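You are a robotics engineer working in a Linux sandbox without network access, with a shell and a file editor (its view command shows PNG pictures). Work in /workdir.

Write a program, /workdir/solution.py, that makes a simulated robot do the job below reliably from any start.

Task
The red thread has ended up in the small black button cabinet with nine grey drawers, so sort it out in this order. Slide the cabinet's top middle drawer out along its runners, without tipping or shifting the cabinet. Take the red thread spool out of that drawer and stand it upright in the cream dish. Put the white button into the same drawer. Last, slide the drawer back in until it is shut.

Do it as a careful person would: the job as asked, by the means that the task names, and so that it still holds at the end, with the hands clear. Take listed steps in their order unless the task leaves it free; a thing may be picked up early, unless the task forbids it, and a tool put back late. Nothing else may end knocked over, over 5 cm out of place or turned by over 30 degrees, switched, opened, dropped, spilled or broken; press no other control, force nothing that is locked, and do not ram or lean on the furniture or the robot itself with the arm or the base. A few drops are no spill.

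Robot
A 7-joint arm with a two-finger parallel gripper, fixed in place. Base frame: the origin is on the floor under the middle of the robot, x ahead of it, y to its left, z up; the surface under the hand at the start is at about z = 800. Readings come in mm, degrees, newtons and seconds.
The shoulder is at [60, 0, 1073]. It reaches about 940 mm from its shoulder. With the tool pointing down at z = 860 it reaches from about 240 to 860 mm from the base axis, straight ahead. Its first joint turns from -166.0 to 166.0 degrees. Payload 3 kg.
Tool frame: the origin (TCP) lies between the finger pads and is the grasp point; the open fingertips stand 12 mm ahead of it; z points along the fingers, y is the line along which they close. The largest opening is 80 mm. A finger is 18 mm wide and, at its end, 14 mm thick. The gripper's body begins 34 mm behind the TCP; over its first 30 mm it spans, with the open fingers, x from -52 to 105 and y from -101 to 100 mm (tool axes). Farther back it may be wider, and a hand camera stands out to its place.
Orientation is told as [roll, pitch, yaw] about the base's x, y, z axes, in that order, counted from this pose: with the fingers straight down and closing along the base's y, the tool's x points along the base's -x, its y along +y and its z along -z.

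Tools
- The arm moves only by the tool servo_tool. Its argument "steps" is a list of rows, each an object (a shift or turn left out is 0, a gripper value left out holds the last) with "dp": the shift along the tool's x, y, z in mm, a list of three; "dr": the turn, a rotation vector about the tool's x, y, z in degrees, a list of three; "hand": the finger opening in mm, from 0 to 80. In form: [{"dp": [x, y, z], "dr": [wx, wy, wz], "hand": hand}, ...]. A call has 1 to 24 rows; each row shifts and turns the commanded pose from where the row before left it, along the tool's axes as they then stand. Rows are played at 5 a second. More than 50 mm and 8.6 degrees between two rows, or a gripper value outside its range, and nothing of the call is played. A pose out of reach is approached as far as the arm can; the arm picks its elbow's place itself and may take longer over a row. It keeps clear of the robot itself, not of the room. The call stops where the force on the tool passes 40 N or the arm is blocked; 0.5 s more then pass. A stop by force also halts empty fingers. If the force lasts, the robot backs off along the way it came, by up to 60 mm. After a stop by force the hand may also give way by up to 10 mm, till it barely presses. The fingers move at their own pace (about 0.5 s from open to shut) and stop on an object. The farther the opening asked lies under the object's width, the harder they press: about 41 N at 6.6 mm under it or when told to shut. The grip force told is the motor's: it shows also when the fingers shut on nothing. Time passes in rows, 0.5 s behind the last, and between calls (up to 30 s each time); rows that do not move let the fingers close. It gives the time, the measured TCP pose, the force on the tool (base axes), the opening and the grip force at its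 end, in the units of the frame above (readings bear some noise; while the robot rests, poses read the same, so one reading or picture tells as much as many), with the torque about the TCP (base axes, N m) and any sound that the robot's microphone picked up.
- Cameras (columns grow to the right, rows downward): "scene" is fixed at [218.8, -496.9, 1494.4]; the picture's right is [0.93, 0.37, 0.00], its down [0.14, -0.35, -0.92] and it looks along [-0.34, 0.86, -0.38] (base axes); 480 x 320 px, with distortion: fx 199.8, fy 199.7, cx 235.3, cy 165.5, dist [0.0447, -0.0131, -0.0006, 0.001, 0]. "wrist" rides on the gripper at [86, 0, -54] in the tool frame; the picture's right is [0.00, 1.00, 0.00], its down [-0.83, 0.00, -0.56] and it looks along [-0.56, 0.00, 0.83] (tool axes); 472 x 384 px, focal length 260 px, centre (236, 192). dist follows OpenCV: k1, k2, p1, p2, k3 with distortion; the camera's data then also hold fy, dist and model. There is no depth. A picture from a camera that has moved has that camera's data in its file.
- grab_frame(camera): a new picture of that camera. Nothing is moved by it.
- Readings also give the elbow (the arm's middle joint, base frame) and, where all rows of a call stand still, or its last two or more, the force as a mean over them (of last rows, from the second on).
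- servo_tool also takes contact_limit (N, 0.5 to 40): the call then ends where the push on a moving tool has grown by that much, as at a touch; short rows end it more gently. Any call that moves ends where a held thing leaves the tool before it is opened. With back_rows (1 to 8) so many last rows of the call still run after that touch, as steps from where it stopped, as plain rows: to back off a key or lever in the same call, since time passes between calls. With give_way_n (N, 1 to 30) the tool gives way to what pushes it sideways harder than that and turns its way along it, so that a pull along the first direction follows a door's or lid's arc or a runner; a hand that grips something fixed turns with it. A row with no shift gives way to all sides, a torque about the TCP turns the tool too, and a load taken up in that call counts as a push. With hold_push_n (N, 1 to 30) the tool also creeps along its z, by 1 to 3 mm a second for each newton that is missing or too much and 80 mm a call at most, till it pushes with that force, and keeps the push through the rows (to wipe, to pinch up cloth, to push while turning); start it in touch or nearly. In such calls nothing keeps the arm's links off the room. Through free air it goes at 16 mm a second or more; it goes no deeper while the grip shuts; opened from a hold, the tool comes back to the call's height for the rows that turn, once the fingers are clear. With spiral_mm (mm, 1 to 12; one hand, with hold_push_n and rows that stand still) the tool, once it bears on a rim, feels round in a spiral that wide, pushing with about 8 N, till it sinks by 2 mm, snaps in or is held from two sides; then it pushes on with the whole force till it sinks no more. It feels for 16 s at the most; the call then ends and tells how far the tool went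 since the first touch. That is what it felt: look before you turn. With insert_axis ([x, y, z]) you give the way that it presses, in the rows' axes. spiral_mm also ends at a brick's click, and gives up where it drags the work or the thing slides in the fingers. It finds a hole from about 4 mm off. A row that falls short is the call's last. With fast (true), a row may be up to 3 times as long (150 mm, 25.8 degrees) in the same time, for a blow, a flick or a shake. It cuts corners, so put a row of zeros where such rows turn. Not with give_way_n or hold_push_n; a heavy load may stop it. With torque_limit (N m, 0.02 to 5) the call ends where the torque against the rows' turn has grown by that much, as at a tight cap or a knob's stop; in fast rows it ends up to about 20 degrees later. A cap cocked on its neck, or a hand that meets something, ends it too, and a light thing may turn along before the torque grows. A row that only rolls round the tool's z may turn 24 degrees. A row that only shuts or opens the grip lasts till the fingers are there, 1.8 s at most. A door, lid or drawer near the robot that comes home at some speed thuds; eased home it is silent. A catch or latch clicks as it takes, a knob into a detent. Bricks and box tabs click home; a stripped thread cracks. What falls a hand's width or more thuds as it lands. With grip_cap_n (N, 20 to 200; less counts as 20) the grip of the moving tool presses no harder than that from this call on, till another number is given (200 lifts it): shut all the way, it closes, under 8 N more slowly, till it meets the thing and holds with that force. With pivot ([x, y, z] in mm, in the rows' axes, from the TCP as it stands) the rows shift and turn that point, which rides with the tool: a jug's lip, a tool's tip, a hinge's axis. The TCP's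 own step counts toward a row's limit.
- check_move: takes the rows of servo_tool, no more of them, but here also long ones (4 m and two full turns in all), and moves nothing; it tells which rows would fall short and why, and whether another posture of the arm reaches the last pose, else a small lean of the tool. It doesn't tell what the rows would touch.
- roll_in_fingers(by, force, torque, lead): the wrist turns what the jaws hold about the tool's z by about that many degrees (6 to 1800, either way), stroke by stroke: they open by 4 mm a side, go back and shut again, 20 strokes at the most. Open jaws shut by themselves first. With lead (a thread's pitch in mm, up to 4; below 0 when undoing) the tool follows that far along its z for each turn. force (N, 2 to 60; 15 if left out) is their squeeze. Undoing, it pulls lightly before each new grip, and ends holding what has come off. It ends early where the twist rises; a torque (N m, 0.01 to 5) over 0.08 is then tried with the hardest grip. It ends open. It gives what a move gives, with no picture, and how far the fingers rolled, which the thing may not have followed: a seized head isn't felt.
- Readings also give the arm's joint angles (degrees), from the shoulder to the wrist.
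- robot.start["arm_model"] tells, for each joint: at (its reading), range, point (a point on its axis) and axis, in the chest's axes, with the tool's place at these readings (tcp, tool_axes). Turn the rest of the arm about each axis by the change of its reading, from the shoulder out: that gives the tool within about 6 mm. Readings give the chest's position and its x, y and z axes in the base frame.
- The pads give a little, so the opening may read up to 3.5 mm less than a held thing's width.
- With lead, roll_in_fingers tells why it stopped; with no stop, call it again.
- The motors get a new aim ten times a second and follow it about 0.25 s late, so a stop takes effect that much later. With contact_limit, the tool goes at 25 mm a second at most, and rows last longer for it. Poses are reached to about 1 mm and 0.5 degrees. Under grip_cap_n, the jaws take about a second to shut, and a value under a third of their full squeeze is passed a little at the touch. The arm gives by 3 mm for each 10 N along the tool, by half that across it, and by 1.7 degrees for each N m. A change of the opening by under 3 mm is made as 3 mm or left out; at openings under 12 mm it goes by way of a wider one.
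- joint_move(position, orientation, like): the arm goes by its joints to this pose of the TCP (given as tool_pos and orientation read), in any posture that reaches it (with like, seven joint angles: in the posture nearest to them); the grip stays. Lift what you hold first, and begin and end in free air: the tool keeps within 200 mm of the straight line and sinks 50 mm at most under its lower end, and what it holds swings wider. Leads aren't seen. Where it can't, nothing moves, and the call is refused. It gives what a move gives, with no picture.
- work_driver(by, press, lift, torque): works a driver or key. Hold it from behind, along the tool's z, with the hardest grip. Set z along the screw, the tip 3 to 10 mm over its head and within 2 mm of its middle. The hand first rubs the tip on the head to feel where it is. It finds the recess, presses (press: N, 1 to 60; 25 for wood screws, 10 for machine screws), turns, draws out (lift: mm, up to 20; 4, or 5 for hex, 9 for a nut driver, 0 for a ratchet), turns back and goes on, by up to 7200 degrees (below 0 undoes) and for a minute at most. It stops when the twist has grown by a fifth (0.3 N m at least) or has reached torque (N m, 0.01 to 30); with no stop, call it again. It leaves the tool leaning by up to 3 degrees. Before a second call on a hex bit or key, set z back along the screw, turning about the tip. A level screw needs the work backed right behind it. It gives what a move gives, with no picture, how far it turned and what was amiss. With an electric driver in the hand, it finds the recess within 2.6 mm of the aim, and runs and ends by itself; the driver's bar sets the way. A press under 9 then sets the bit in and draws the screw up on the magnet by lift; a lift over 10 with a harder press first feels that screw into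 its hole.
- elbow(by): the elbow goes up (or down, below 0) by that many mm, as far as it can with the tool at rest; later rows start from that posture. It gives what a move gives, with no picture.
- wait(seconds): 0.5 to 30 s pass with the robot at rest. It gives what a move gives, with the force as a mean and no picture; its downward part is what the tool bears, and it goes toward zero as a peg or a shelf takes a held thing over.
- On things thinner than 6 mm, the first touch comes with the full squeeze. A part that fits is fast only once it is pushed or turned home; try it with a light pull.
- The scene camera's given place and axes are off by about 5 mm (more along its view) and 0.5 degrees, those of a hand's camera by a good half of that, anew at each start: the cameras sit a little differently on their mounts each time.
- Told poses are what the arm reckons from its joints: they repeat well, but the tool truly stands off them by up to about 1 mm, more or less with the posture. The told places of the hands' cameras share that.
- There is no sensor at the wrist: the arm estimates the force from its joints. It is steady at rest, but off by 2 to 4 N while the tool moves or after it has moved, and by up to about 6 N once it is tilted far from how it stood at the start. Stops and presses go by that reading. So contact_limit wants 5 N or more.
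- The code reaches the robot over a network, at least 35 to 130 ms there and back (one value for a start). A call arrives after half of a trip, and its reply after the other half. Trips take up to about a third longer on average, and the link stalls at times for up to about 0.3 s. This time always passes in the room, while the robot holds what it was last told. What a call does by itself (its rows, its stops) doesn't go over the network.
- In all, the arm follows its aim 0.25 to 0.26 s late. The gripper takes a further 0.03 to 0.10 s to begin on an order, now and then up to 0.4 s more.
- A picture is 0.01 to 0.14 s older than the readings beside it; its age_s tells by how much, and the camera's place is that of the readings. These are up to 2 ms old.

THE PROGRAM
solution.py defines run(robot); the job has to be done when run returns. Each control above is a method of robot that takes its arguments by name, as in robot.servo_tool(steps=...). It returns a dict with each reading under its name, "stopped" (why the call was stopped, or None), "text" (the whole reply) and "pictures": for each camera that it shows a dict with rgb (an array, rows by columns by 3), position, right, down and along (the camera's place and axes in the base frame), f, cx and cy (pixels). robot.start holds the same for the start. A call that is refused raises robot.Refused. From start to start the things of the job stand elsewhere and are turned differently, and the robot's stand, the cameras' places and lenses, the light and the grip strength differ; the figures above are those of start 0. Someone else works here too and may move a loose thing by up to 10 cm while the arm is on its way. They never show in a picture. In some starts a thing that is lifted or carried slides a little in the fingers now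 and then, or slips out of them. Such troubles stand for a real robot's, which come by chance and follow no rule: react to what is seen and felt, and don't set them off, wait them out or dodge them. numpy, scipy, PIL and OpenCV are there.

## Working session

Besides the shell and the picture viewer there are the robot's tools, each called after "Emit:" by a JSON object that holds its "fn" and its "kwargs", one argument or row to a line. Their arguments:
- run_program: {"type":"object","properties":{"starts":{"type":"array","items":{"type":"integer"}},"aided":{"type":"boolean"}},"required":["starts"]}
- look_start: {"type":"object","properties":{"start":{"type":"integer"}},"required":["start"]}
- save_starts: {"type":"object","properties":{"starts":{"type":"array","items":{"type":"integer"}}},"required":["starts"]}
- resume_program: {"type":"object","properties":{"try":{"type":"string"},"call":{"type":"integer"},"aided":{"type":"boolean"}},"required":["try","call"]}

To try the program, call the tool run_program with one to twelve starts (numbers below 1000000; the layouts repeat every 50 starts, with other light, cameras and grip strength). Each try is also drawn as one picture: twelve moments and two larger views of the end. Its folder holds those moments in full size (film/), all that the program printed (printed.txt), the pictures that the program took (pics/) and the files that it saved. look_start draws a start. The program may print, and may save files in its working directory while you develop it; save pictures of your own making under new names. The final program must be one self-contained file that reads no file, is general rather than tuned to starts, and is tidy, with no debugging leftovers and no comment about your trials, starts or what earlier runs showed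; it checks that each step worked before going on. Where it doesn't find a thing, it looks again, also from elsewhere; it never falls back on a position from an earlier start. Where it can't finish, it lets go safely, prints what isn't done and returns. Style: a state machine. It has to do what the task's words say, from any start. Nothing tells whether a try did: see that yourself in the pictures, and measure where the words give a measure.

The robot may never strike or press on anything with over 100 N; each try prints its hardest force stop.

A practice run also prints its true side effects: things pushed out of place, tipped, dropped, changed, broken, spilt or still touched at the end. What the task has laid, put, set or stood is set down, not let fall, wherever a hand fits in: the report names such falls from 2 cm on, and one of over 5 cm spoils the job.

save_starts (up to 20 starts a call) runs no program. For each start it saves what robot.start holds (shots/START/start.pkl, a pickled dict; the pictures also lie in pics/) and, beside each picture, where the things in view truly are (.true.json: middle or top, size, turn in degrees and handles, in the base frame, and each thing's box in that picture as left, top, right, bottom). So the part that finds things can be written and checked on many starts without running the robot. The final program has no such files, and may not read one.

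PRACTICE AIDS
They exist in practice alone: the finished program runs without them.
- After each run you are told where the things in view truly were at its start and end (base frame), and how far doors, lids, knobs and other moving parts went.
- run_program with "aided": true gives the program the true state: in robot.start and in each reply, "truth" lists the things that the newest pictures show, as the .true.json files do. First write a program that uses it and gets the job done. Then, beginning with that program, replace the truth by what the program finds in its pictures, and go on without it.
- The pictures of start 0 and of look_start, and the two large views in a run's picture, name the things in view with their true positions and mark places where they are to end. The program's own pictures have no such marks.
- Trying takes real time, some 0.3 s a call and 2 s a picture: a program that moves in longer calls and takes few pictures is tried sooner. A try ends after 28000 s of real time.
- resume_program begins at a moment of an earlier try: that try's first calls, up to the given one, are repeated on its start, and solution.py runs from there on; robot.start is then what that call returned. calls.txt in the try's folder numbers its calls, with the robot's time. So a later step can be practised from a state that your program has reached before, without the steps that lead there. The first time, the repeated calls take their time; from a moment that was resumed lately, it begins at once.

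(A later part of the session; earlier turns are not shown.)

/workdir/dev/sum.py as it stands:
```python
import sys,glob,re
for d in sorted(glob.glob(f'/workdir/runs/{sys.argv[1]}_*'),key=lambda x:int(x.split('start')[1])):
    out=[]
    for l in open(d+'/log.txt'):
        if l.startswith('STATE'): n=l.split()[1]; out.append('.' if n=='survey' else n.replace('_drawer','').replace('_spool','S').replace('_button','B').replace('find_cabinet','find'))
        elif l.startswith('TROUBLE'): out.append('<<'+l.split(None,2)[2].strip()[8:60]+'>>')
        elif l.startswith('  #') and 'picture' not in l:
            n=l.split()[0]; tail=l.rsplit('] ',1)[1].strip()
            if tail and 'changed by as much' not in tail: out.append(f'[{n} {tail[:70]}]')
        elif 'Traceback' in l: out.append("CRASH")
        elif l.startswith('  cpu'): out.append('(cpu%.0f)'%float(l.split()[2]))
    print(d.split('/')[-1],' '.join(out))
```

Emit:
{"fn": "run_program", "kwargs": {
  "starts": [148,149,133,134,136,139,140,141,146,147,150,152]
}}

```text
start 148: the program ran to its end; ended at 117 s after 84 calls; force stops 0; side effects: none; picture: runs/025_start148/film.png
truly, at the start (base frame, mm): top centre drawer of the button cabinet middle [230.0, 768.0, 987.0], slid to 0.0 (shut 0.0, open 115.0); button dish top [324.0, 524.0, 806.0], turned 80.0 degrees
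truly, at the end (base frame, mm): top centre drawer of the button cabinet middle [230.0, 771.0, 987.0], slid to 0.0 (shut 0.0, open 115.0); thread spool middle [323.0, 524.0, 828.0], turned -177.0 degrees; button dish top [324.0, 524.0, 806.0], turned 80.0 degrees; top right drawer of the button cabinet middle [328.0, 771.0, 987.0], slid to 0.0 (shut 0.0, open 115.0); top left drawer of the button cabinet middle [131.0, 771.0, 987.0], slid to 0.0 (shut 0.0, open 115.0); button middle [230.0, 802.0, 968.0], turned -90.0 degrees; button dish middle [324.0, 524.0, 813.0], turned 80.0 degrees; middle centre drawer of the button cabinet middle [230.0, 771.0, 908.0], slid to 0.0 (shut 0.0, open 115.0); button cabinet middle [230.0, 778.0, 920.0], turned -90.0 degrees; middle right drawer of the button cabinet middle [328.0, 771.0, 908.0], slid to 0.0 (shut 0.0, open 115.0); middle left drawer of the button cabinet middle [131.0, 771.0, 908.0], slid to 0.0 (shut 0.0, open 115.0); bottom centre drawer of the button cabinet middle [230.0, 771.0, 830.0], slid to 0.0 (shut 0.0, open 115.0); button middle [450.0, 470.0, 802.0], turned -90.0 degrees; bottom right drawer of the button cabinet middle [328.0, 771.0, 830.0], slid to 0.0 (shut 0.0, open 115.0); bottom left drawer of the button cabinet middle [131.0, 771.0, 830.0], slid to 0.0 (shut 0.0, open 115.0)
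truly, parts that move: top centre drawer of the button cabinet slides from 0 (shut) to 115 (open) mm: 0 at the start, 0 to 112.2 on the way, 0 at the end; top left drawer of the button cabinet slides from 0 (shut) to 115 (open) mm: 0 at the start, 0 to 0 on the way, 0 at the end; top right drawer of the button cabinet slides from 0 (shut) to 115 (open) mm: 0 at the start, 0 to 0 on the way, 0 at the end; middle centre drawer of the button cabinet slides from 0 (shut) to 115 (open) mm: 0 at the start, 0 to 0 on the way, 0 at the end; middle left drawer of the button cabinet slides from 0 (shut) to 115 (open) mm: 0 at the start, 0 to 0 on the way, 0 at the end; middle right drawer of the button cabinet slides from 0 (shut) to 115 (open) mm: 0 at the start, 0 to 0 on the way, 0 at the end; bottom centre drawer of the button cabinet slides from 0 (shut) to 115 (open) mm: 0 at the start, 0 to 0 on the way, 0 at the end; bottom left drawer of the button cabinet slides from 0 (shut) to 115 (open) mm: 0 at the start, 0 to 0 on the way, 0 at the end
Done: the spool stands in the dish, the white button is in the drawer, and the drawer is shut.

start 149: the program ran to its end; ended at 148 s after 107 calls; force stops 0; side effects: none; picture: runs/025_start149/film.png
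truly, at the start (base frame, mm): top centre drawer of the button cabinet middle [280.0, 768.0, 987.0], slid to 0.0 (shut 0.0, open 115.0); button dish top [222.0, 516.0, 806.0], turned -39.0 degrees; button middle [256.0, 655.0, 802.0], turned 155.0 degrees
truly, at the end (base frame, mm): top centre drawer of the button cabinet middle [281.0, 770.0, 987.0], slid to 0.1 (shut 0.0, open 115.0); thread spool middle [221.0, 506.0, 828.0], turned -109.0 degrees; button dish top [222.0, 516.0, 806.0], turned -39.0 degrees; top right drawer of the button cabinet middle [380.0, 770.0, 987.0], slid to 0.0 (shut 0.0, open 115.0); top left drawer of the button cabinet middle [182.0, 770.0, 987.0], slid to 0.0 (shut 0.0, open 115.0); button dish middle [222.0, 516.0, 813.0], turned -39.0 degrees; middle centre drawer of the button cabinet middle [281.0, 770.0, 908.0], slid to 0.0 (shut 0.0, open 115.0); button cabinet middle [281.0, 777.0, 920.0], turned -90.0 degrees; middle right drawer of the button cabinet middle [380.0, 770.0, 908.0], slid to 0.0 (shut 0.0, open 115.0); middle left drawer of the button cabinet middle [182.0, 770.0, 908.0], slid to 0.0 (shut 0.0, open 115.0); bottom centre drawer of the button cabinet middle [281.0, 770.0, 830.0], slid to 0.0 (shut 0.0, open 115.0); button middle [500.0, 470.0, 802.0], turned -90.0 degrees; bottom right drawer of the button cabinet middle [380.0, 770.0, 830.0], slid to 0.0 (shut 0.0, open 115.0); bottom left drawer of the button cabinet middle [182.0, 770.0, 830.0], slid to 0.0 (shut 0.0, open 115.0)
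truly, parts that move: top centre drawer of the button cabinet slides from 0 (shut) to 115 (open) mm: 0 at the start, 0 to 110.6 on the way, 0.1 at the end; top right drawer of the button cabinet slides from 0 (shut) to 115 (open) mm: 0 at the start, 0 to 0 on the way, 0 at the end; top left drawer of the button cabinet slides from 0 (shut) to 115 (open) mm: 0 at the start, 0 to 0 on the way, 0 at the end; middle centre drawer of the button cabinet slides from 0 (shut) to 115 (open) mm: 0 at the start, 0 to 0 on the way, 0 at the end; middle right drawer of the button cabinet slides from 0 (shut) to 115 (open) mm: 0 at the start, 0 to 0 on the way, 0 at the end; middle left drawer of the button cabinet slides from 0 (shut) to 115 (open) mm: 0 at the start, 0 to 0 on the way, 0 at the end; bottom centre drawer of the button cabinet slides from 0 (shut) to 115 (open) mm: 0 at the start, 0 to 0 on the way, 0 at the end; bottom right drawer of the button cabinet slides from 0 (shut) to 115 (open) mm: 0 at the start, 0 to 0 on the way, 0 at the end
Done: the spool stands in the dish, the white button is in the drawer, and the drawer is shut.

start 133: the program ran to its end; ended at 114 s after 84 calls; force stops 0; side effects: none; picture: runs/025_start133/film.png
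truly, at the start (base frame, mm): top centre drawer of the button cabinet middle [230.0, 768.0, 987.0], slid to 0.0 (shut 0.0, open 115.0); button dish top [302.0, 501.0, 806.0], turned -51.0 degrees; button middle [192.0, 553.0, 802.0], turned 111.0 degrees
truly, at the end (base frame, mm): top centre drawer of the button cabinet middle [230.0, 771.0, 987.0], slid to 0.1 (shut 0.0, open 115.0); thread spool middle [302.0, 501.0, 828.0], turned -103.0 degrees; button dish top [302.0, 501.0, 806.0], turned -51.0 degrees; top right drawer of the button cabinet middle [329.0, 770.0, 987.0], slid to 0.0 (shut 0.0, open 115.0); top left drawer of the button cabinet middle [132.0, 771.0, 987.0], slid to 0.0 (shut 0.0, open 115.0); button middle [230.0, 803.0, 968.0], turned -90.0 degrees; button dish middle [302.0, 501.0, 813.0], turned -51.0 degrees; middle centre drawer of the button cabinet middle [230.0, 771.0, 908.0], slid to 0.0 (shut 0.0, open 115.0); button cabinet middle [230.0, 777.0, 920.0], turned -90.0 degrees; middle right drawer of the button cabinet middle [329.0, 770.0, 908.0], slid to 0.0 (shut 0.0, open 115.0); middle left drawer of the button cabinet middle [132.0, 771.0, 908.0], slid to 0.0 (shut 0.0, open 115.0); bottom centre drawer of the button cabinet middle [230.0, 771.0, 830.0], slid to 0.0 (shut 0.0, open 115.0); button middle [450.0, 470.0, 802.0], turned -90.0 degrees; bottom right drawer of the button cabinet middle [329.0, 770.0, 830.0], slid to 0.0 (shut 0.0, open 115.0); bottom left drawer of the button cabinet middle [132.0, 771.0, 830.0], slid to 0.0 (shut 0.0, open 115.0)
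truly, parts that move: top centre drawer of the button cabinet slides from 0 (shut) to 115 (open) mm: 0 at the start, 0 to 111.6 on the way, 0.1 at the end; top left drawer of the button cabinet slides from 0 (shut) to 115 (open) mm: 0 at the start, 0 to 0 on the way, 0 at the end; top right drawer of the button cabinet slides from 0 (shut) to 115 (open) mm: 0 at the start, 0 to 0 on the way, 0 at the end; middle centre drawer of the button cabinet slides from 0 (shut) to 115 (open) mm: 0 at the start, 0 to 0 on the way, 0 at the end; middle left drawer of the button cabinet slides from 0 (shut) to 115 (open) mm: 0 at the start, 0 to 0 on the way, 0 at the end; middle right drawer of the button cabinet slides from 0 (shut) to 115 (open) mm: 0 at the start, 0 to 0 on the way, 0 at the end; bottom centre drawer of the button cabinet slides from 0 (shut) to 115 (open) mm: 0 at the start, 0 to 0 on the way, 0 at the end; bottom left drawer of the button cabinet slides from 0 (shut) to 115 (open) mm: 0 at the start, 0 to 0 on the way, 0 at the end
Done: the spool stands in the dish, the white button is in the drawer, and the drawer is shut.

start 134: the program ran to its end; ended at 166 s after 107 calls; force stops 0; side effects: none; picture: runs/025_start134/film.png
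truly, at the start (base frame, mm): top centre drawer of the button cabinet middle [230.0, 668.0, 987.0], slid to 0.0 (shut 0.0, open 115.0); button dish top [263.0, 493.0, 806.0], turned -49.0 degrees; button middle [140.0, 463.0, 802.0], turned 40.0 degrees; top left drawer of the button cabinet middle [131.0, 668.0, 987.0], slid to 0.0 (shut 0.0, open 115.0); middle left drawer of the button cabinet middle [131.0, 668.0, 908.0], slid to 0.0 (shut 0.0, open 115.0)
truly, at the end (base frame, mm): top centre drawer of the button cabinet middle [231.0, 668.0, 987.0], slid to 0.0 (shut 0.0, open 115.0); thread spool middle [265.0, 481.0, 828.0], turned -164.0 degrees; button dish top [263.0, 493.0, 806.0], turned -49.0 degrees; top left drawer of the button cabinet middle [132.0, 668.0, 987.0], slid to 0.0 (shut 0.0, open 115.0); top right drawer of the button cabinet middle [330.0, 668.0, 987.0], slid to 0.0 (shut 0.0, open 115.0); button middle [230.0, 700.0, 968.0], turned -91.0 degrees; button dish middle [263.0, 493.0, 813.0], turned -49.0 degrees; middle centre drawer of the button cabinet middle [231.0, 668.0, 908.0], slid to 0.0 (shut 0.0, open 115.0); button cabinet middle [231.0, 674.0, 920.0], turned -90.0 degrees; middle left drawer of the button cabinet middle [132.0, 668.0, 908.0], slid to 0.0 (shut 0.0, open 115.0); middle right drawer of the button cabinet middle [330.0, 668.0, 908.0], slid to 0.0 (shut 0.0, open 115.0); bottom centre drawer of the button cabinet middle [231.0, 668.0, 830.0], slid to 0.0 (shut 0.0, open 115.0); button middle [450.0, 370.0, 802.0], turned -90.0 degrees; bottom left drawer of the button cabinet middle [132.0, 668.0, 830.0], slid to 0.0 (shut 0.0, open 115.0); bottom right drawer of the button cabinet middle [330.0, 668.0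, 830.0], slid to 0.0 (shut 0.0, open 115.0)
truly, parts that move: top centre drawer of the button cabinet slides from 0 (shut) to 115 (open) mm: 0 at the start, 0 to 109.4 on the way, 0 at the end; top left drawer of the button cabinet slides from 0 (shut) to 115 (open) mm: 0 at the start, 0 to 0 on the way, 0 at the end; middle left drawer of the button cabinet slides from 0 (shut) to 115 (open) mm: 0 at the start, 0 to 0 on the way, 0 at the end; top right drawer of the button cabinet slides from 0 (shut) to 115 (open) mm: 0 at the start, 0 to 0 on the way, 0 at the end; middle centre drawer of the button cabinet slides from 0 (shut) to 115 (open) mm: 0 at the start, 0 to 0 on the way, 0 at the end; middle right drawer of the button cabinet slides from 0 (shut) to 115 (open) mm: 0 at the start, 0 to 0 on the way, 0 at the end; bottom centre drawer of the button cabinet slides from 0 (shut) to 115 (open) mm: 0 at the start, 0 to 0 on the way, 0 at the end; bottom right drawer of the button cabinet slides from 0 (shut) to 115 (open) mm: 0 at the start, 0 to 0 on the way, 0 at the end
Done: the spool stands in the dish, the white button is in the drawer, and the drawer is shut.

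start 136: the program ran to its end; ended at 164 s after 121 calls; force stops 0; side effects: none; picture: runs/025_start136/film.png
truly, at the start (base frame, mm): top centre drawer of the button cabinet middle [280.0, 718.0, 987.0], slid to 0.0 (shut 0.0, open 115.0); button dish top [274.0, 494.0, 806.0], turned 137.0 degrees
truly, at the end (base frame, mm): top centre drawer of the button cabinet middle [278.0, 719.0, 987.0], slid to 0.0 (shut 0.0, open 115.0); thread spool middle [270.0, 493.0, 828.0], turned -115.0 degrees; button dish top [274.0, 494.0, 806.0], turned 137.0 degrees; top left drawer of the button cabinet middle [179.0, 721.0, 987.0], slid to 0.0 (shut 0.0, open 115.0); top right drawer of the button cabinet middle [377.0, 716.0, 987.0], slid to 0.0 (shut 0.0, open 115.0); button dish middle [274.0, 494.0, 813.0], turned 137.0 degrees; middle centre drawer of the button cabinet middle [278.0, 719.0, 908.0], slid to 0.0 (shut 0.0, open 115.0); button cabinet middle [278.0, 726.0, 920.0], turned -91.0 degrees; middle left drawer of the button cabinet middle [179.0, 721.0, 908.0], slid to 0.0 (shut 0.0, open 115.0); middle right drawer of the button cabinet middle [377.0, 716.0, 908.0], slid to 0.0 (shut 0.0, open 115.0); bottom centre drawer of the button cabinet middle [278.0, 719.0, 830.0], slid to 0.0 (shut 0.0, open 115.0); button middle [500.0, 420.0, 802.0], turned -90.0 degrees; bottom left drawer of the button cabinet middle [179.0, 721.0, 830.0], slid to 0.0 (shut 0.0, open 115.0); bottom right drawer of the button cabinet middle [377.0, 716.0, 830.0], slid to 0.0 (shut 0.0, open 115.0)
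truly, parts that move: top centre drawer of the button cabinet slides from 0 (shut) to 115 (open) mm: 0 at the start, 0 to 108.2 on the way, 0 at the end; top left drawer of the button cabinet slides from 0 (shut) to 115 (open) mm: 0 at the start, 0 to 0 on the way, 0 at the end; top right drawer of the button cabinet slides from 0 (shut) to 115 (open) mm: 0 at the start, 0 to 0 on the way, 0 at the end; middle centre drawer of the button cabinet slides from 0 (shut) to 115 (open) mm: 0 at the start, 0 to 0 on the way, 0 at the end; middle left drawer of the button cabinet slides from 0 (shut) to 115 (open) mm: 0 at the start, 0 to 0 on the way, 0 at the end; middle right drawer of the button cabinet slides from 0 (shut) to 115 (open) mm: 0 at the start, 0 to 0 on the way, 0 at the end; bottom centre drawer of the button cabinet slides from 0 (shut) to 115 (open) mm: 0 at the start, 0 to 0 on the way, 0 at the end; bottom left drawer of the button cabinet slides from 0 (shut) to 115 (open) mm: 0 at the start, 0 to 0 on the way, 0 at the end
Done: the spool stands in the dish, the white button is in the drawer, and the drawer is shut.

start 139: the program ran to its end; ended at 166 s after 126 calls; force stops 0; side effects: none; picture: runs/025_start139/film.png
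truly, at the start (base frame, mm): top centre drawer of the button cabinet middle [280.0, 668.0, 987.0], slid to 0.0 (shut 0.0, open 115.0); button dish top [330.0, 431.0, 806.0], turned -35.0 degrees; button middle [347.0, 540.0, 802.0], turned 7.0 degrees; top centre drawer of the button cabinet top [280.0, 652.0, 965.0], turned -90.0 degrees
truly, at the end (base frame, mm): top centre drawer of the button cabinet middle [280.0, 671.0, 987.0], slid to 0.1 (shut 0.0, open 115.0); thread spool middle [331.0, 431.0, 828.0], turned -113.0 degrees; button dish top [330.0, 431.0, 806.0], turned -35.0 degrees; top right drawer of the button cabinet middle [379.0, 671.0, 987.0], slid to 0.0 (shut 0.0, open 115.0); top left drawer of the button cabinet middle [182.0, 670.0, 987.0], slid to 0.0 (shut 0.0, open 115.0); button middle [280.0, 702.0, 968.0], turned -90.0 degrees; button dish middle [330.0, 431.0, 813.0], turned -35.0 degrees; middle centre drawer of the button cabinet middle [280.0, 671.0, 908.0], slid to 0.0 (shut 0.0, open 115.0); button cabinet middle [280.0, 677.0, 920.0], turned -90.0 degrees; middle right drawer of the button cabinet middle [379.0, 671.0, 908.0], slid to 0.0 (shut 0.0, open 115.0); middle left drawer of the button cabinet middle [182.0, 670.0, 908.0], slid to 0.0 (shut 0.0, open 115.0); bottom centre drawer of the button cabinet middle [280.0, 671.0, 830.0], slid to 0.0 (shut 0.0, open 115.0); button middle [500.0, 370.0, 802.0], turned -90.0 degrees; bottom right drawer of the button cabinet middle [379.0, 671.0, 830.0], slid to 0.0 (shut 0.0, open 115.0); bottom left drawer of the button cabinet middle [182.0, 670.0, 830.0], slid to 0.0 (shut 0.0, open 115.0)
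truly, parts that move: top centre drawer of the button cabinet slides from 0 (shut) to 115 (open) mm: 0 at the start, 0 to 110.5 on the way, 0.1 at the end; top left drawer of the button cabinet slides from 0 (shut) to 115 (open) mm: 0 at the start, 0 to 0 on the way, 0 at the end; top right drawer of the button cabinet slides from 0 (shut) to 115 (open) mm: 0 at the start, 0 to 0 on the way, 0 at the end; middle centre drawer of the button cabinet slides from 0 (shut) to 115 (open) mm: 0 at the start, 0 to 0 on the way, 0 at the end; middle right drawer of the button cabinet slides from 0 (shut) to 115 (open) mm: 0 at the start, 0 to 0 on the way, 0 at the end; middle left drawer of the button cabinet slides from 0 (shut) to 115 (open) mm: 0 at the start, 0 to 0 on the way, 0 at the end; bottom centre drawer of the button cabinet slides from 0 (shut) to 115 (open) mm: 0 at the start, 0 to 0 on the way, 0 at the end; bottom right drawer of the button cabinet slides from 0 (shut) to 115 (open) mm: 0 at the start, 0 to 0 on the way, 0 at the end
Done: the spool stands in the dish, the white button is in the drawer, and the drawer is shut.

start 140: the program ran to its end; ended at 112 s after 82 calls; force stops 0; side effects: none; picture: runs/025_start140/film.png
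truly, at the start (base frame, mm): top centre drawer of the button cabinet middle [230.0, 718.0, 987.0], slid to 0.0 (shut 0.0, open 115.0); thread spool middle [230.0, 695.0, 988.0], turned -90.0 degrees; button dish top [281.0, 468.0, 806.0], turned 148.0 degrees
truly, at the end (base frame, mm): top centre drawer of the button cabinet middle [232.0, 719.0, 987.0], slid to 0.0 (shut 0.0, open 115.0); thread spool middle [281.0, 459.0, 828.0], turned -103.0 degrees; button dish top [281.0, 468.0, 806.0], turned 148.0 degrees; top right drawer of the button cabinet middle [330.0, 720.0, 987.0], slid to 0.0 (shut 0.0, open 115.0); top left drawer of the button cabinet middle [133.0, 717.0, 987.0], slid to 0.0 (shut 0.0, open 115.0); button middle [231.0, 751.0, 968.0], turned -90.0 degrees; button dish middle [281.0, 468.0, 813.0], turned 148.0 degrees; middle centre drawer of the button cabinet middle [232.0, 719.0, 908.0], slid to 0.0 (shut 0.0, open 115.0); button cabinet middle [232.0, 725.0, 920.0], turned -89.0 degrees; middle right drawer of the button cabinet middle [330.0, 720.0, 908.0], slid to 0.0 (shut 0.0, open 115.0); middle left drawer of the button cabinet middle [133.0, 717.0, 908.0], slid to 0.0 (shut 0.0, open 115.0); button middle [450.0, 420.0, 802.0], turned -90.0 degrees; bottom centre drawer of the button cabinet middle [232.0, 719.0, 830.0], slid to 0.0 (shut 0.0, open 115.0); bottom right drawer of the button cabinet middle [330.0, 720.0, 830.0], slid to 0.0 (shut 0.0, open 115.0); bottom left drawer of the button cabinet middle [133.0, 717.0, 830.0], slid to 0.0 (shut 0.0, open 115.0)
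truly, parts that move: top centre drawer of the button cabinet slides from 0 (shut) to 115 (open) mm: 0 at the start, 0 to 110.5 on the way, 0 at the end; top left drawer of the button cabinet slides from 0 (shut) to 115 (open) mm: 0 at the start, 0 to 0 on the way, 0 at the end; top right drawer of the button cabinet slides from 0 (shut) to 115 (open) mm: 0 at the start, 0 to 0 on the way, 0 at the end; middle centre drawer of the button cabinet slides from 0 (shut) to 115 (open) mm: 0 at the start, 0 to 0 on the way, 0 at the end; middle left drawer of the button cabinet slides from 0 (shut) to 115 (open) mm: 0 at the start, 0 to 0 on the way, 0 at the end; middle right drawer of the button cabinet slides from 0 (shut) to 115 (open) mm: 0 at the start, 0 to 0 on the way, 0 at the end; bottom centre drawer of the button cabinet slides from 0 (shut) to 115 (open) mm: 0 at the start, 0 to 0 on the way, 0 at the end; bottom left drawer of the button cabinet slides from 0 (shut) to 115 (open) mm: 0 at the start, 0 to 0 on the way, 0 at the end
Done: the spool stands in the dish, the white button is in the drawer, and the drawer is shut.

start 141: the program ran to its end; ended at 163 s after 119 calls; force stops 0; side effects: none; picture: runs/025_start141/film.png
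truly, at the start (base frame, mm): top centre drawer of the button cabinet middle [280.0, 768.0, 987.0], slid to 0.0 (shut 0.0, open 115.0); button dish top [247.0, 532.0, 806.0], turned 37.0 degrees; button middle [311.0, 634.0, 802.0], turned 0.0 degrees
truly, at the end (base frame, mm): top centre drawer of the button cabinet middle [280.0, 771.0, 987.0], slid to 0.1 (shut 0.0, open 115.0); thread spool middle [249.0, 539.0, 828.0], turned -111.0 degrees; button dish top [247.0, 532.0, 806.0], turned 37.0 degrees; top right drawer of the button cabinet middle [378.0, 771.0, 987.0], slid to 0.0 (shut 0.0, open 115.0); top left drawer of the button cabinet middle [181.0, 772.0, 987.0], slid to 0.0 (shut 0.0, open 115.0); button middle [280.0, 803.0, 968.0], turned -91.0 degrees; button dish middle [247.0, 532.0, 813.0], turned 37.0 degrees; middle centre drawer of the button cabinet middle [280.0, 771.0, 908.0], slid to 0.0 (shut 0.0, open 115.0); button cabinet middle [280.0, 778.0, 920.0], turned -90.0 degrees; middle right drawer of the button cabinet middle [378.0, 771.0, 908.0], slid to 0.0 (shut 0.0, open 115.0); middle left drawer of the button cabinet middle [181.0, 772.0, 908.0], slid to 0.0 (shut 0.0, open 115.0); bottom centre drawer of the button cabinet middle [280.0, 771.0, 830.0], slid to 0.0 (shut 0.0, open 115.0); button middle [500.0, 470.0, 802.0], turned -90.0 degrees; bottom right drawer of the button cabinet middle [378.0, 771.0, 830.0], slid to 0.0 (shut 0.0, open 115.0); bottom left drawer of the button cabinet middle [181.0, 772.0, 830.0], slid to 0.0 (shut 0.0, open 115.0)
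truly, parts that move: top centre drawer of the button cabinet slides from 0 (shut) to 115 (open) mm: 0 at the start, 0 to 109.9 on the way, 0.1 at the end; top left drawer of the button cabinet slides from 0 (shut) to 115 (open) mm: 0 at the start, 0 to 0 on the way, 0 at the end; top right drawer of the button cabinet slides from 0 (shut) to 115 (open) mm: 0 at the start, 0 to 0 on the way, 0 at the end; middle centre drawer of the button cabinet slides from 0 (shut) to 115 (open) mm: 0 at the start, 0 to 0 on the way, 0 at the end; middle left drawer of the button cabinet slides from 0 (shut) to 115 (open) mm: 0 at the start, 0 to 0 on the way, 0 at the end; middle right drawer of the button cabinet slides from 0 (shut) to 115 (open) mm: 0 at the start, 0 to 0 on the way, 0 at the end; bottom centre drawer of the button cabinet slides from 0 (shut) to 115 (open) mm: 0 at the start, 0 to 0 on the way, 0 at the end; bottom left drawer of the button cabinet slides from 0 (shut) to 115 (open) mm: 0 at the start, 0 to 0 on the way, 0 at the end
Done: the spool stands in the dish, the white button is in the drawer, and the drawer is shut.

start 146: the program ran to its end; ended at 166 s after 122 calls; force stops 0; side effects: none; picture: runs/025_start146/film.png
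truly, at the start (base frame, mm): top centre drawer of the button cabinet middle [230.0, 668.0, 987.0], slid to 0.0 (shut 0.0, open 115.0); button dish top [184.0, 367.0, 806.0], turned -62.0 degrees; button middle [211.0, 462.0, 802.0], turned -174.0 degrees
truly, at the end (base frame, mm): top centre drawer of the button cabinet middle [232.0, 674.0, 987.0], slid to 0.0 (shut 0.0, open 115.0); thread spool middle [185.0, 369.0, 828.0], turned -108.0 degrees; button dish top [184.0, 367.0, 806.0], turned -62.0 degrees; top right drawer of the button cabinet middle [331.0, 675.0, 987.0], slid to 0.0 (shut 0.0, open 115.0); top left drawer of the button cabinet middle [134.0, 673.0, 987.0], slid to 0.0 (shut 0.0, open 115.0); button dish middle [184.0, 367.0, 813.0], turned -62.0 degrees; middle centre drawer of the button cabinet middle [232.0, 674.0, 908.0], slid to 0.0 (shut 0.0, open 115.0); button cabinet middle [232.0, 681.0, 920.0], turned -89.0 degrees; middle right drawer of the button cabinet middle [331.0, 675.0, 908.0], slid to 0.0 (shut 0.0, open 115.0); middle left drawer of the button cabinet middle [134.0, 673.0, 908.0], slid to 0.0 (shut 0.0, open 115.0); button middle [450.0, 370.0, 802.0], turned -90.0 degrees; bottom centre drawer of the button cabinet middle [232.0, 674.0, 830.0], slid to 0.0 (shut 0.0, open 115.0); bottom right drawer of the button cabinet middle [331.0, 675.0, 830.0], slid to 0.0 (shut 0.0, open 115.0); bottom left drawer of the button cabinet middle [134.0, 673.0, 830.0], slid to 0.0 (shut 0.0, open 115.0)
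truly, parts that move: top centre drawer of the button cabinet slides from 0 (shut) to 115 (open) mm: 0 at the start, 0 to 111 on the way, 0 at the end; top right drawer of the button cabinet slides from 0 (shut) to 115 (open) mm: 0 at the start, 0 to 0 on the way, 0 at the end; top left drawer of the button cabinet slides from 0 (shut) to 115 (open) mm: 0 at the start, 0 to 0 on the way, 0 at the end; middle centre drawer of the button cabinet slides from 0 (shut) to 115 (open) mm: 0 at the start, 0 to 0 on the way, 0 at the end; middle right drawer of the button cabinet slides from 0 (shut) to 115 (open) mm: 0 at the start, 0 to 0 on the way, 0 at the end; middle left drawer of the button cabinet slides from 0 (shut) to 115 (open) mm: 0 at the start, 0 to 0 on the way, 0 at the end; bottom centre drawer of the button cabinet slides from 0 (shut) to 115 (open) mm: 0 at the start, 0 to 0 on the way, 0 at the end; bottom right drawer of the button cabinet slides from 0 (shut) to 115 (open) mm: 0 at the start, 0 to 0 on the way, 0 at the end
Done: the spool stands in the dish, the white button is in the drawer, and the drawer is shut.

start 147: the program ran to its end; ended at 138 s after 101 calls; force stops 0; side effects: none; picture: runs/025_start147/film.png
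truly, at the start (base frame, mm): top centre drawer of the button cabinet middle [230.0, 718.0, 987.0], slid to 0.0 (shut 0.0, open 115.0); button dish top [260.0, 468.0, 806.0], turned 145.0 degrees
truly, at the end (base frame, mm): top centre drawer of the button cabinet middle [231.0, 721.0, 987.0], slid to 0.0 (shut 0.0, open 115.0); thread spool middle [260.0, 468.0, 828.0], turned -98.0 degrees; button dish top [260.0, 468.0, 806.0], turned 145.0 degrees; top right drawer of the button cabinet middle [329.0, 721.0, 987.0], slid to 0.0 (shut 0.0, open 115.0); top left drawer of the button cabinet middle [132.0, 720.0, 987.0], slid to 0.0 (shut 0.0, open 115.0); button dish middle [260.0, 468.0, 813.0], turned 145.0 degrees; middle centre drawer of the button cabinet middle [231.0, 721.0, 908.0], slid to 0.0 (shut 0.0, open 115.0); button cabinet middle [231.0, 728.0, 920.0], turned -90.0 degrees; middle right drawer of the button cabinet middle [329.0, 721.0, 908.0], slid to 0.0 (shut 0.0, open 115.0); middle left drawer of the button cabinet middle [132.0, 720.0, 908.0], slid to 0.0 (shut 0.0, open 115.0); bottom centre drawer of the button cabinet middle [231.0, 721.0, 830.0], slid to 0.0 (shut 0.0, open 115.0); button middle [450.0, 420.0, 802.0], turned -90.0 degrees; bottom right drawer of the button cabinet middle [329.0, 721.0, 830.0], slid to 0.0 (shut 0.0, open 115.0); bottom left drawer of the button cabinet middle [132.0, 720.0, 830.0], slid to 0.0 (shut 0.0, open 115.0)
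truly, parts that move: top centre drawer of the button cabinet slides from 0 (shut) to 115 (open) mm: 0 at the start, 0 to 110.7 on the way, 0 at the end; top right drawer of the button cabinet slides from 0 (shut) to 115 (open) mm: 0 at the start, 0 to 0 on the way, 0 at the end; top left drawer of the button cabinet slides from 0 (shut) to 115 (open) mm: 0 at the start, 0 to 0 on the way, 0 at the end; middle centre drawer of the button cabinet slides from 0 (shut) to 115 (open) mm: 0 at the start, 0 to 0 on the way, 0 at the end; middle right drawer of the button cabinet slides from 0 (shut) to 115 (open) mm: 0 at the start, 0 to 0 on the way, 0 at the end; middle left drawer of the button cabinet slides from 0 (shut) to 115 (open) mm: 0 at the start, 0 to 0 on the way, 0 at the end; bottom centre drawer of the button cabinet slides from 0 (shut) to 115 (open) mm: 0 at the start, 0 to 0 on the way, 0 at the end; bottom right drawer of the button cabinet slides from 0 (shut) to 115 (open) mm: 0 at the start, 0 to 0 on the way, 0 at the end
Done: the spool stands in the dish, the white button is in the drawer, and the drawer is shut.

start 150: the program ran to its end; ended at 135 s after 100 calls; force stops 0; side effects: none; picture: runs/025_start150/film.png
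truly, at the start (base frame, mm): top centre drawer of the button cabinet middle [280.0, 718.0, 987.0], slid to 0.0 (shut 0.0, open 115.0); button dish top [298.0, 512.0, 806.0], turned 45.0 degrees
truly, at the end (base frame, mm): top centre drawer of the button cabinet middle [280.0, 720.0, 987.0], slid to 0.0 (shut 0.0, open 115.0); thread spool middle [297.0, 509.0, 828.0], turned -113.0 degrees; button dish top [298.0, 512.0, 806.0], turned 45.0 degrees; top left drawer of the button cabinet middle [181.0, 721.0, 987.0], slid to 0.0 (shut 0.0, open 115.0); top right drawer of the button cabinet middle [378.0, 718.0, 987.0], slid to 0.0 (shut 0.0, open 115.0); button middle [280.0, 751.0, 968.0], turned -91.0 degrees; button dish middle [298.0, 512.0, 813.0], turned 45.0 degrees; middle centre drawer of the button cabinet middle [280.0, 720.0, 908.0], slid to 0.0 (shut 0.0, open 115.0); button cabinet middle [280.0, 726.0, 920.0], turned -91.0 degrees; middle left drawer of the button cabinet middle [181.0, 721.0, 908.0], slid to 0.0 (shut 0.0, open 115.0); middle right drawer of the button cabinet middle [378.0, 718.0, 908.0], slid to 0.0 (shut 0.0, open 115.0); bottom centre drawer of the button cabinet middle [280.0, 720.0, 830.0], slid to 0.0 (shut 0.0, open 115.0); button middle [500.0, 420.0, 802.0], turned -90.0 degrees; bottom left drawer of the button cabinet middle [181.0, 721.0, 830.0], slid to 0.0 (shut 0.0, open 115.0); bottom right drawer of the button cabinet middle [378.0, 718.0, 830.0], slid to 0.0 (shut 0.0, open 115.0)
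truly, parts that move: top centre drawer of the button cabinet slides from 0 (shut) to 115 (open) mm: 0 at the start, 0 to 108.2 on the way, 0 at the end; top left drawer of the button cabinet slides from 0 (shut) to 115 (open) mm: 0 at the start, 0 to 0 on the way, 0 at the end; top right drawer of the button cabinet slides from 0 (shut) to 115 (open) mm: 0 at the start, 0 to 0 on the way, 0 at the end; middle centre drawer of the button cabinet slides from 0 (shut) to 115 (open) mm: 0 at the start, 0 to 0 on the way, 0 at the end; middle left drawer of the button cabinet slides from 0 (shut) to 115 (open) mm: 0 at the start, 0 to 0 on the way, 0 at the end; middle right drawer of the button cabinet slides from 0 (shut) to 115 (open) mm: 0 at the start, 0 to 0 on the way, 0 at the end; bottom centre drawer of the button cabinet slides from 0 (shut) to 115 (open) mm: 0 at the start, 0 to 0 on the way, 0 at the end; bottom left drawer of the button cabinet slides from 0 (shut) to 115 (open) mm: 0 at the start, 0 to 0 on the way, 0 at the end
Done: the spool stands in the dish, the white button is in the drawer, and the drawer is shut.

start 152: the program ran to its end; ended at 192 s after 139 calls; force stops 0; side effects: none; picture: runs/025_start152/film.png
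truly, at the start (base frame, mm): top centre drawer of the button cabinet middle [280.0, 718.0, 987.0], slid to 0.0 (shut 0.0, open 115.0); button dish top [315.0, 533.0, 806.0], turned -36.0 degrees; button middle [199.0, 608.0, 802.0], turned 108.0 degrees; top left drawer of the button cabinet middle [181.0, 718.0, 987.0], slid to 0.0 (shut 0.0, open 115.0); top right drawer of the button cabinet middle [379.0, 718.0, 987.0], slid to 0.0 (shut 0.0, open 115.0)
truly, at the end (base frame, mm): top centre drawer of the button cabinet middle [280.0, 719.0, 987.0], slid to 0.0 (shut 0.0, open 115.0); thread spool middle [315.0, 522.0, 828.0], turned -105.0 degrees; button dish top [315.0, 533.0, 806.0], turned -36.0 degrees; top right drawer of the button cabinet middle [379.0, 719.0, 987.0], slid to 0.0 (shut 0.0, open 115.0); top left drawer of the button cabinet middle [181.0, 720.0, 987.0], slid to 0.0 (shut 0.0, open 115.0); button dish middle [315.0, 533.0, 813.0], turned -36.0 degrees; middle centre drawer of the button cabinet middle [280.0, 719.0, 908.0], slid to 0.0 (shut 0.0, open 115.0); button cabinet middle [280.0, 726.0, 920.0], turned -90.0 degrees; middle right drawer of the button cabinet middle [379.0, 719.0, 908.0], slid to 0.0 (shut 0.0, open 115.0); middle left drawer of the button cabinet middle [181.0, 720.0, 908.0], slid to 0.0 (shut 0.0, open 115.0); bottom centre drawer of the button cabinet middle [280.0, 719.0, 830.0], slid to 0.0 (shut 0.0, open 115.0); button middle [500.0, 420.0, 802.0], turned -90.0 degrees; bottom right drawer of the button cabinet middle [379.0, 719.0, 830.0], slid to 0.0 (shut 0.0, open 115.0); bottom left drawer of the button cabinet middle [181.0, 720.0, 830.0], slid to 0.0 (shut 0.0, open 115.0)
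truly, parts that move: top centre drawer of the button cabinet slides from 0 (shut) to 115 (open) mm: 0 at the start, 0 to 111.2 on the way, 0 at the end; top left drawer of the button cabinet slides from 0 (shut) to 115 (open) mm: 0 at the start, 0 to 0 on the way, 0 at the end; top right drawer of the button cabinet slides from 0 (shut) to 115 (open) mm: 0 at the start, 0 to 0 on the way, 0 at the end; middle centre drawer of the button cabinet slides from 0 (shut) to 115 (open) mm: 0 at the start, 0 to 0 on the way, 0 at the end; middle right drawer of the button cabinet slides from 0 (shut) to 115 (open) mm: 0 at the start, 0 to 0 on the way, 0 at the end; middle left drawer of the button cabinet slides from 0 (shut) to 115 (open) mm: 0 at the start, 0 to 0 on the way, 0 at the end; bottom centre drawer of the button cabinet slides from 0 (shut) to 115 (open) mm: 0 at the start, 0 to 0 on the way, 0 at the end; bottom right drawer of the button cabinet slides from 0 (shut) to 115 (open) mm: 0 at the start, 0 to 0 on the way, 0 at the end
Done: the spool stands in the dish, the white button is in the drawer, and the drawer is shut.
```

```bash
cd /workdir; python3 dev/sum.py 025; ls; wc -l solution.py dev/src/*
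```

```text
025_start133 find . pull spread . takeS standS . pickB putB . shut .
025_start134 find . pull spread . takeS standS parkS pickS standS (cpu24) . pickB putB . shut [#102 heard: thud] .
025_start136 find . pickB parkB . pull spread . takeS standS parkS pickS standS . pickB putB . shut .
025_start139 find . pickB parkB . pull spread . takeS standS parkS pickS standS . pickB putB . shut .
025_start140 find . pull spread . takeS standS . pickB putB . shut .
025_start141 find . pickB parkB . pull spread . takeS standS parkS pickS standS . pickB putB . shut .
025_start146 find . pickB <<'the button was not gripped')>> . pickB parkB . pull spread . takeS standS . pickB putB . shut .
025_start147 find . pull spread . takeS standS parkS pickS standS . pickB putB . shut [#96 heard: thud] .
025_start148 find . pull spread . takeS standS . pickB putB . shut [#79 heard: thud] .
025_start149 find . pickB parkB . pull spread . takeS standS . pickB putB . shut .
025_start150 find . pull spread . takeS standS parkS pickS standS . pickB putB . shut .
025_start152 find . pickB parkB . pull spread . centreS takeS standS parkS pickS standS . pickB putB . shut .
__pycache__
dev
pics
runs
shots
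solution.py
start0
  1375 solution.py
    98 dev/src/a_base.py
   189 dev/src/b_vision.py
   175 dev/src/c_things.py
   124 dev/src/d_arm.py
   168 dev/src/e_plan.py
   556 dev/src/f_job.py
    65 dev/src/hooks.py
    10 dev/src/sab.py
  2760 total
```

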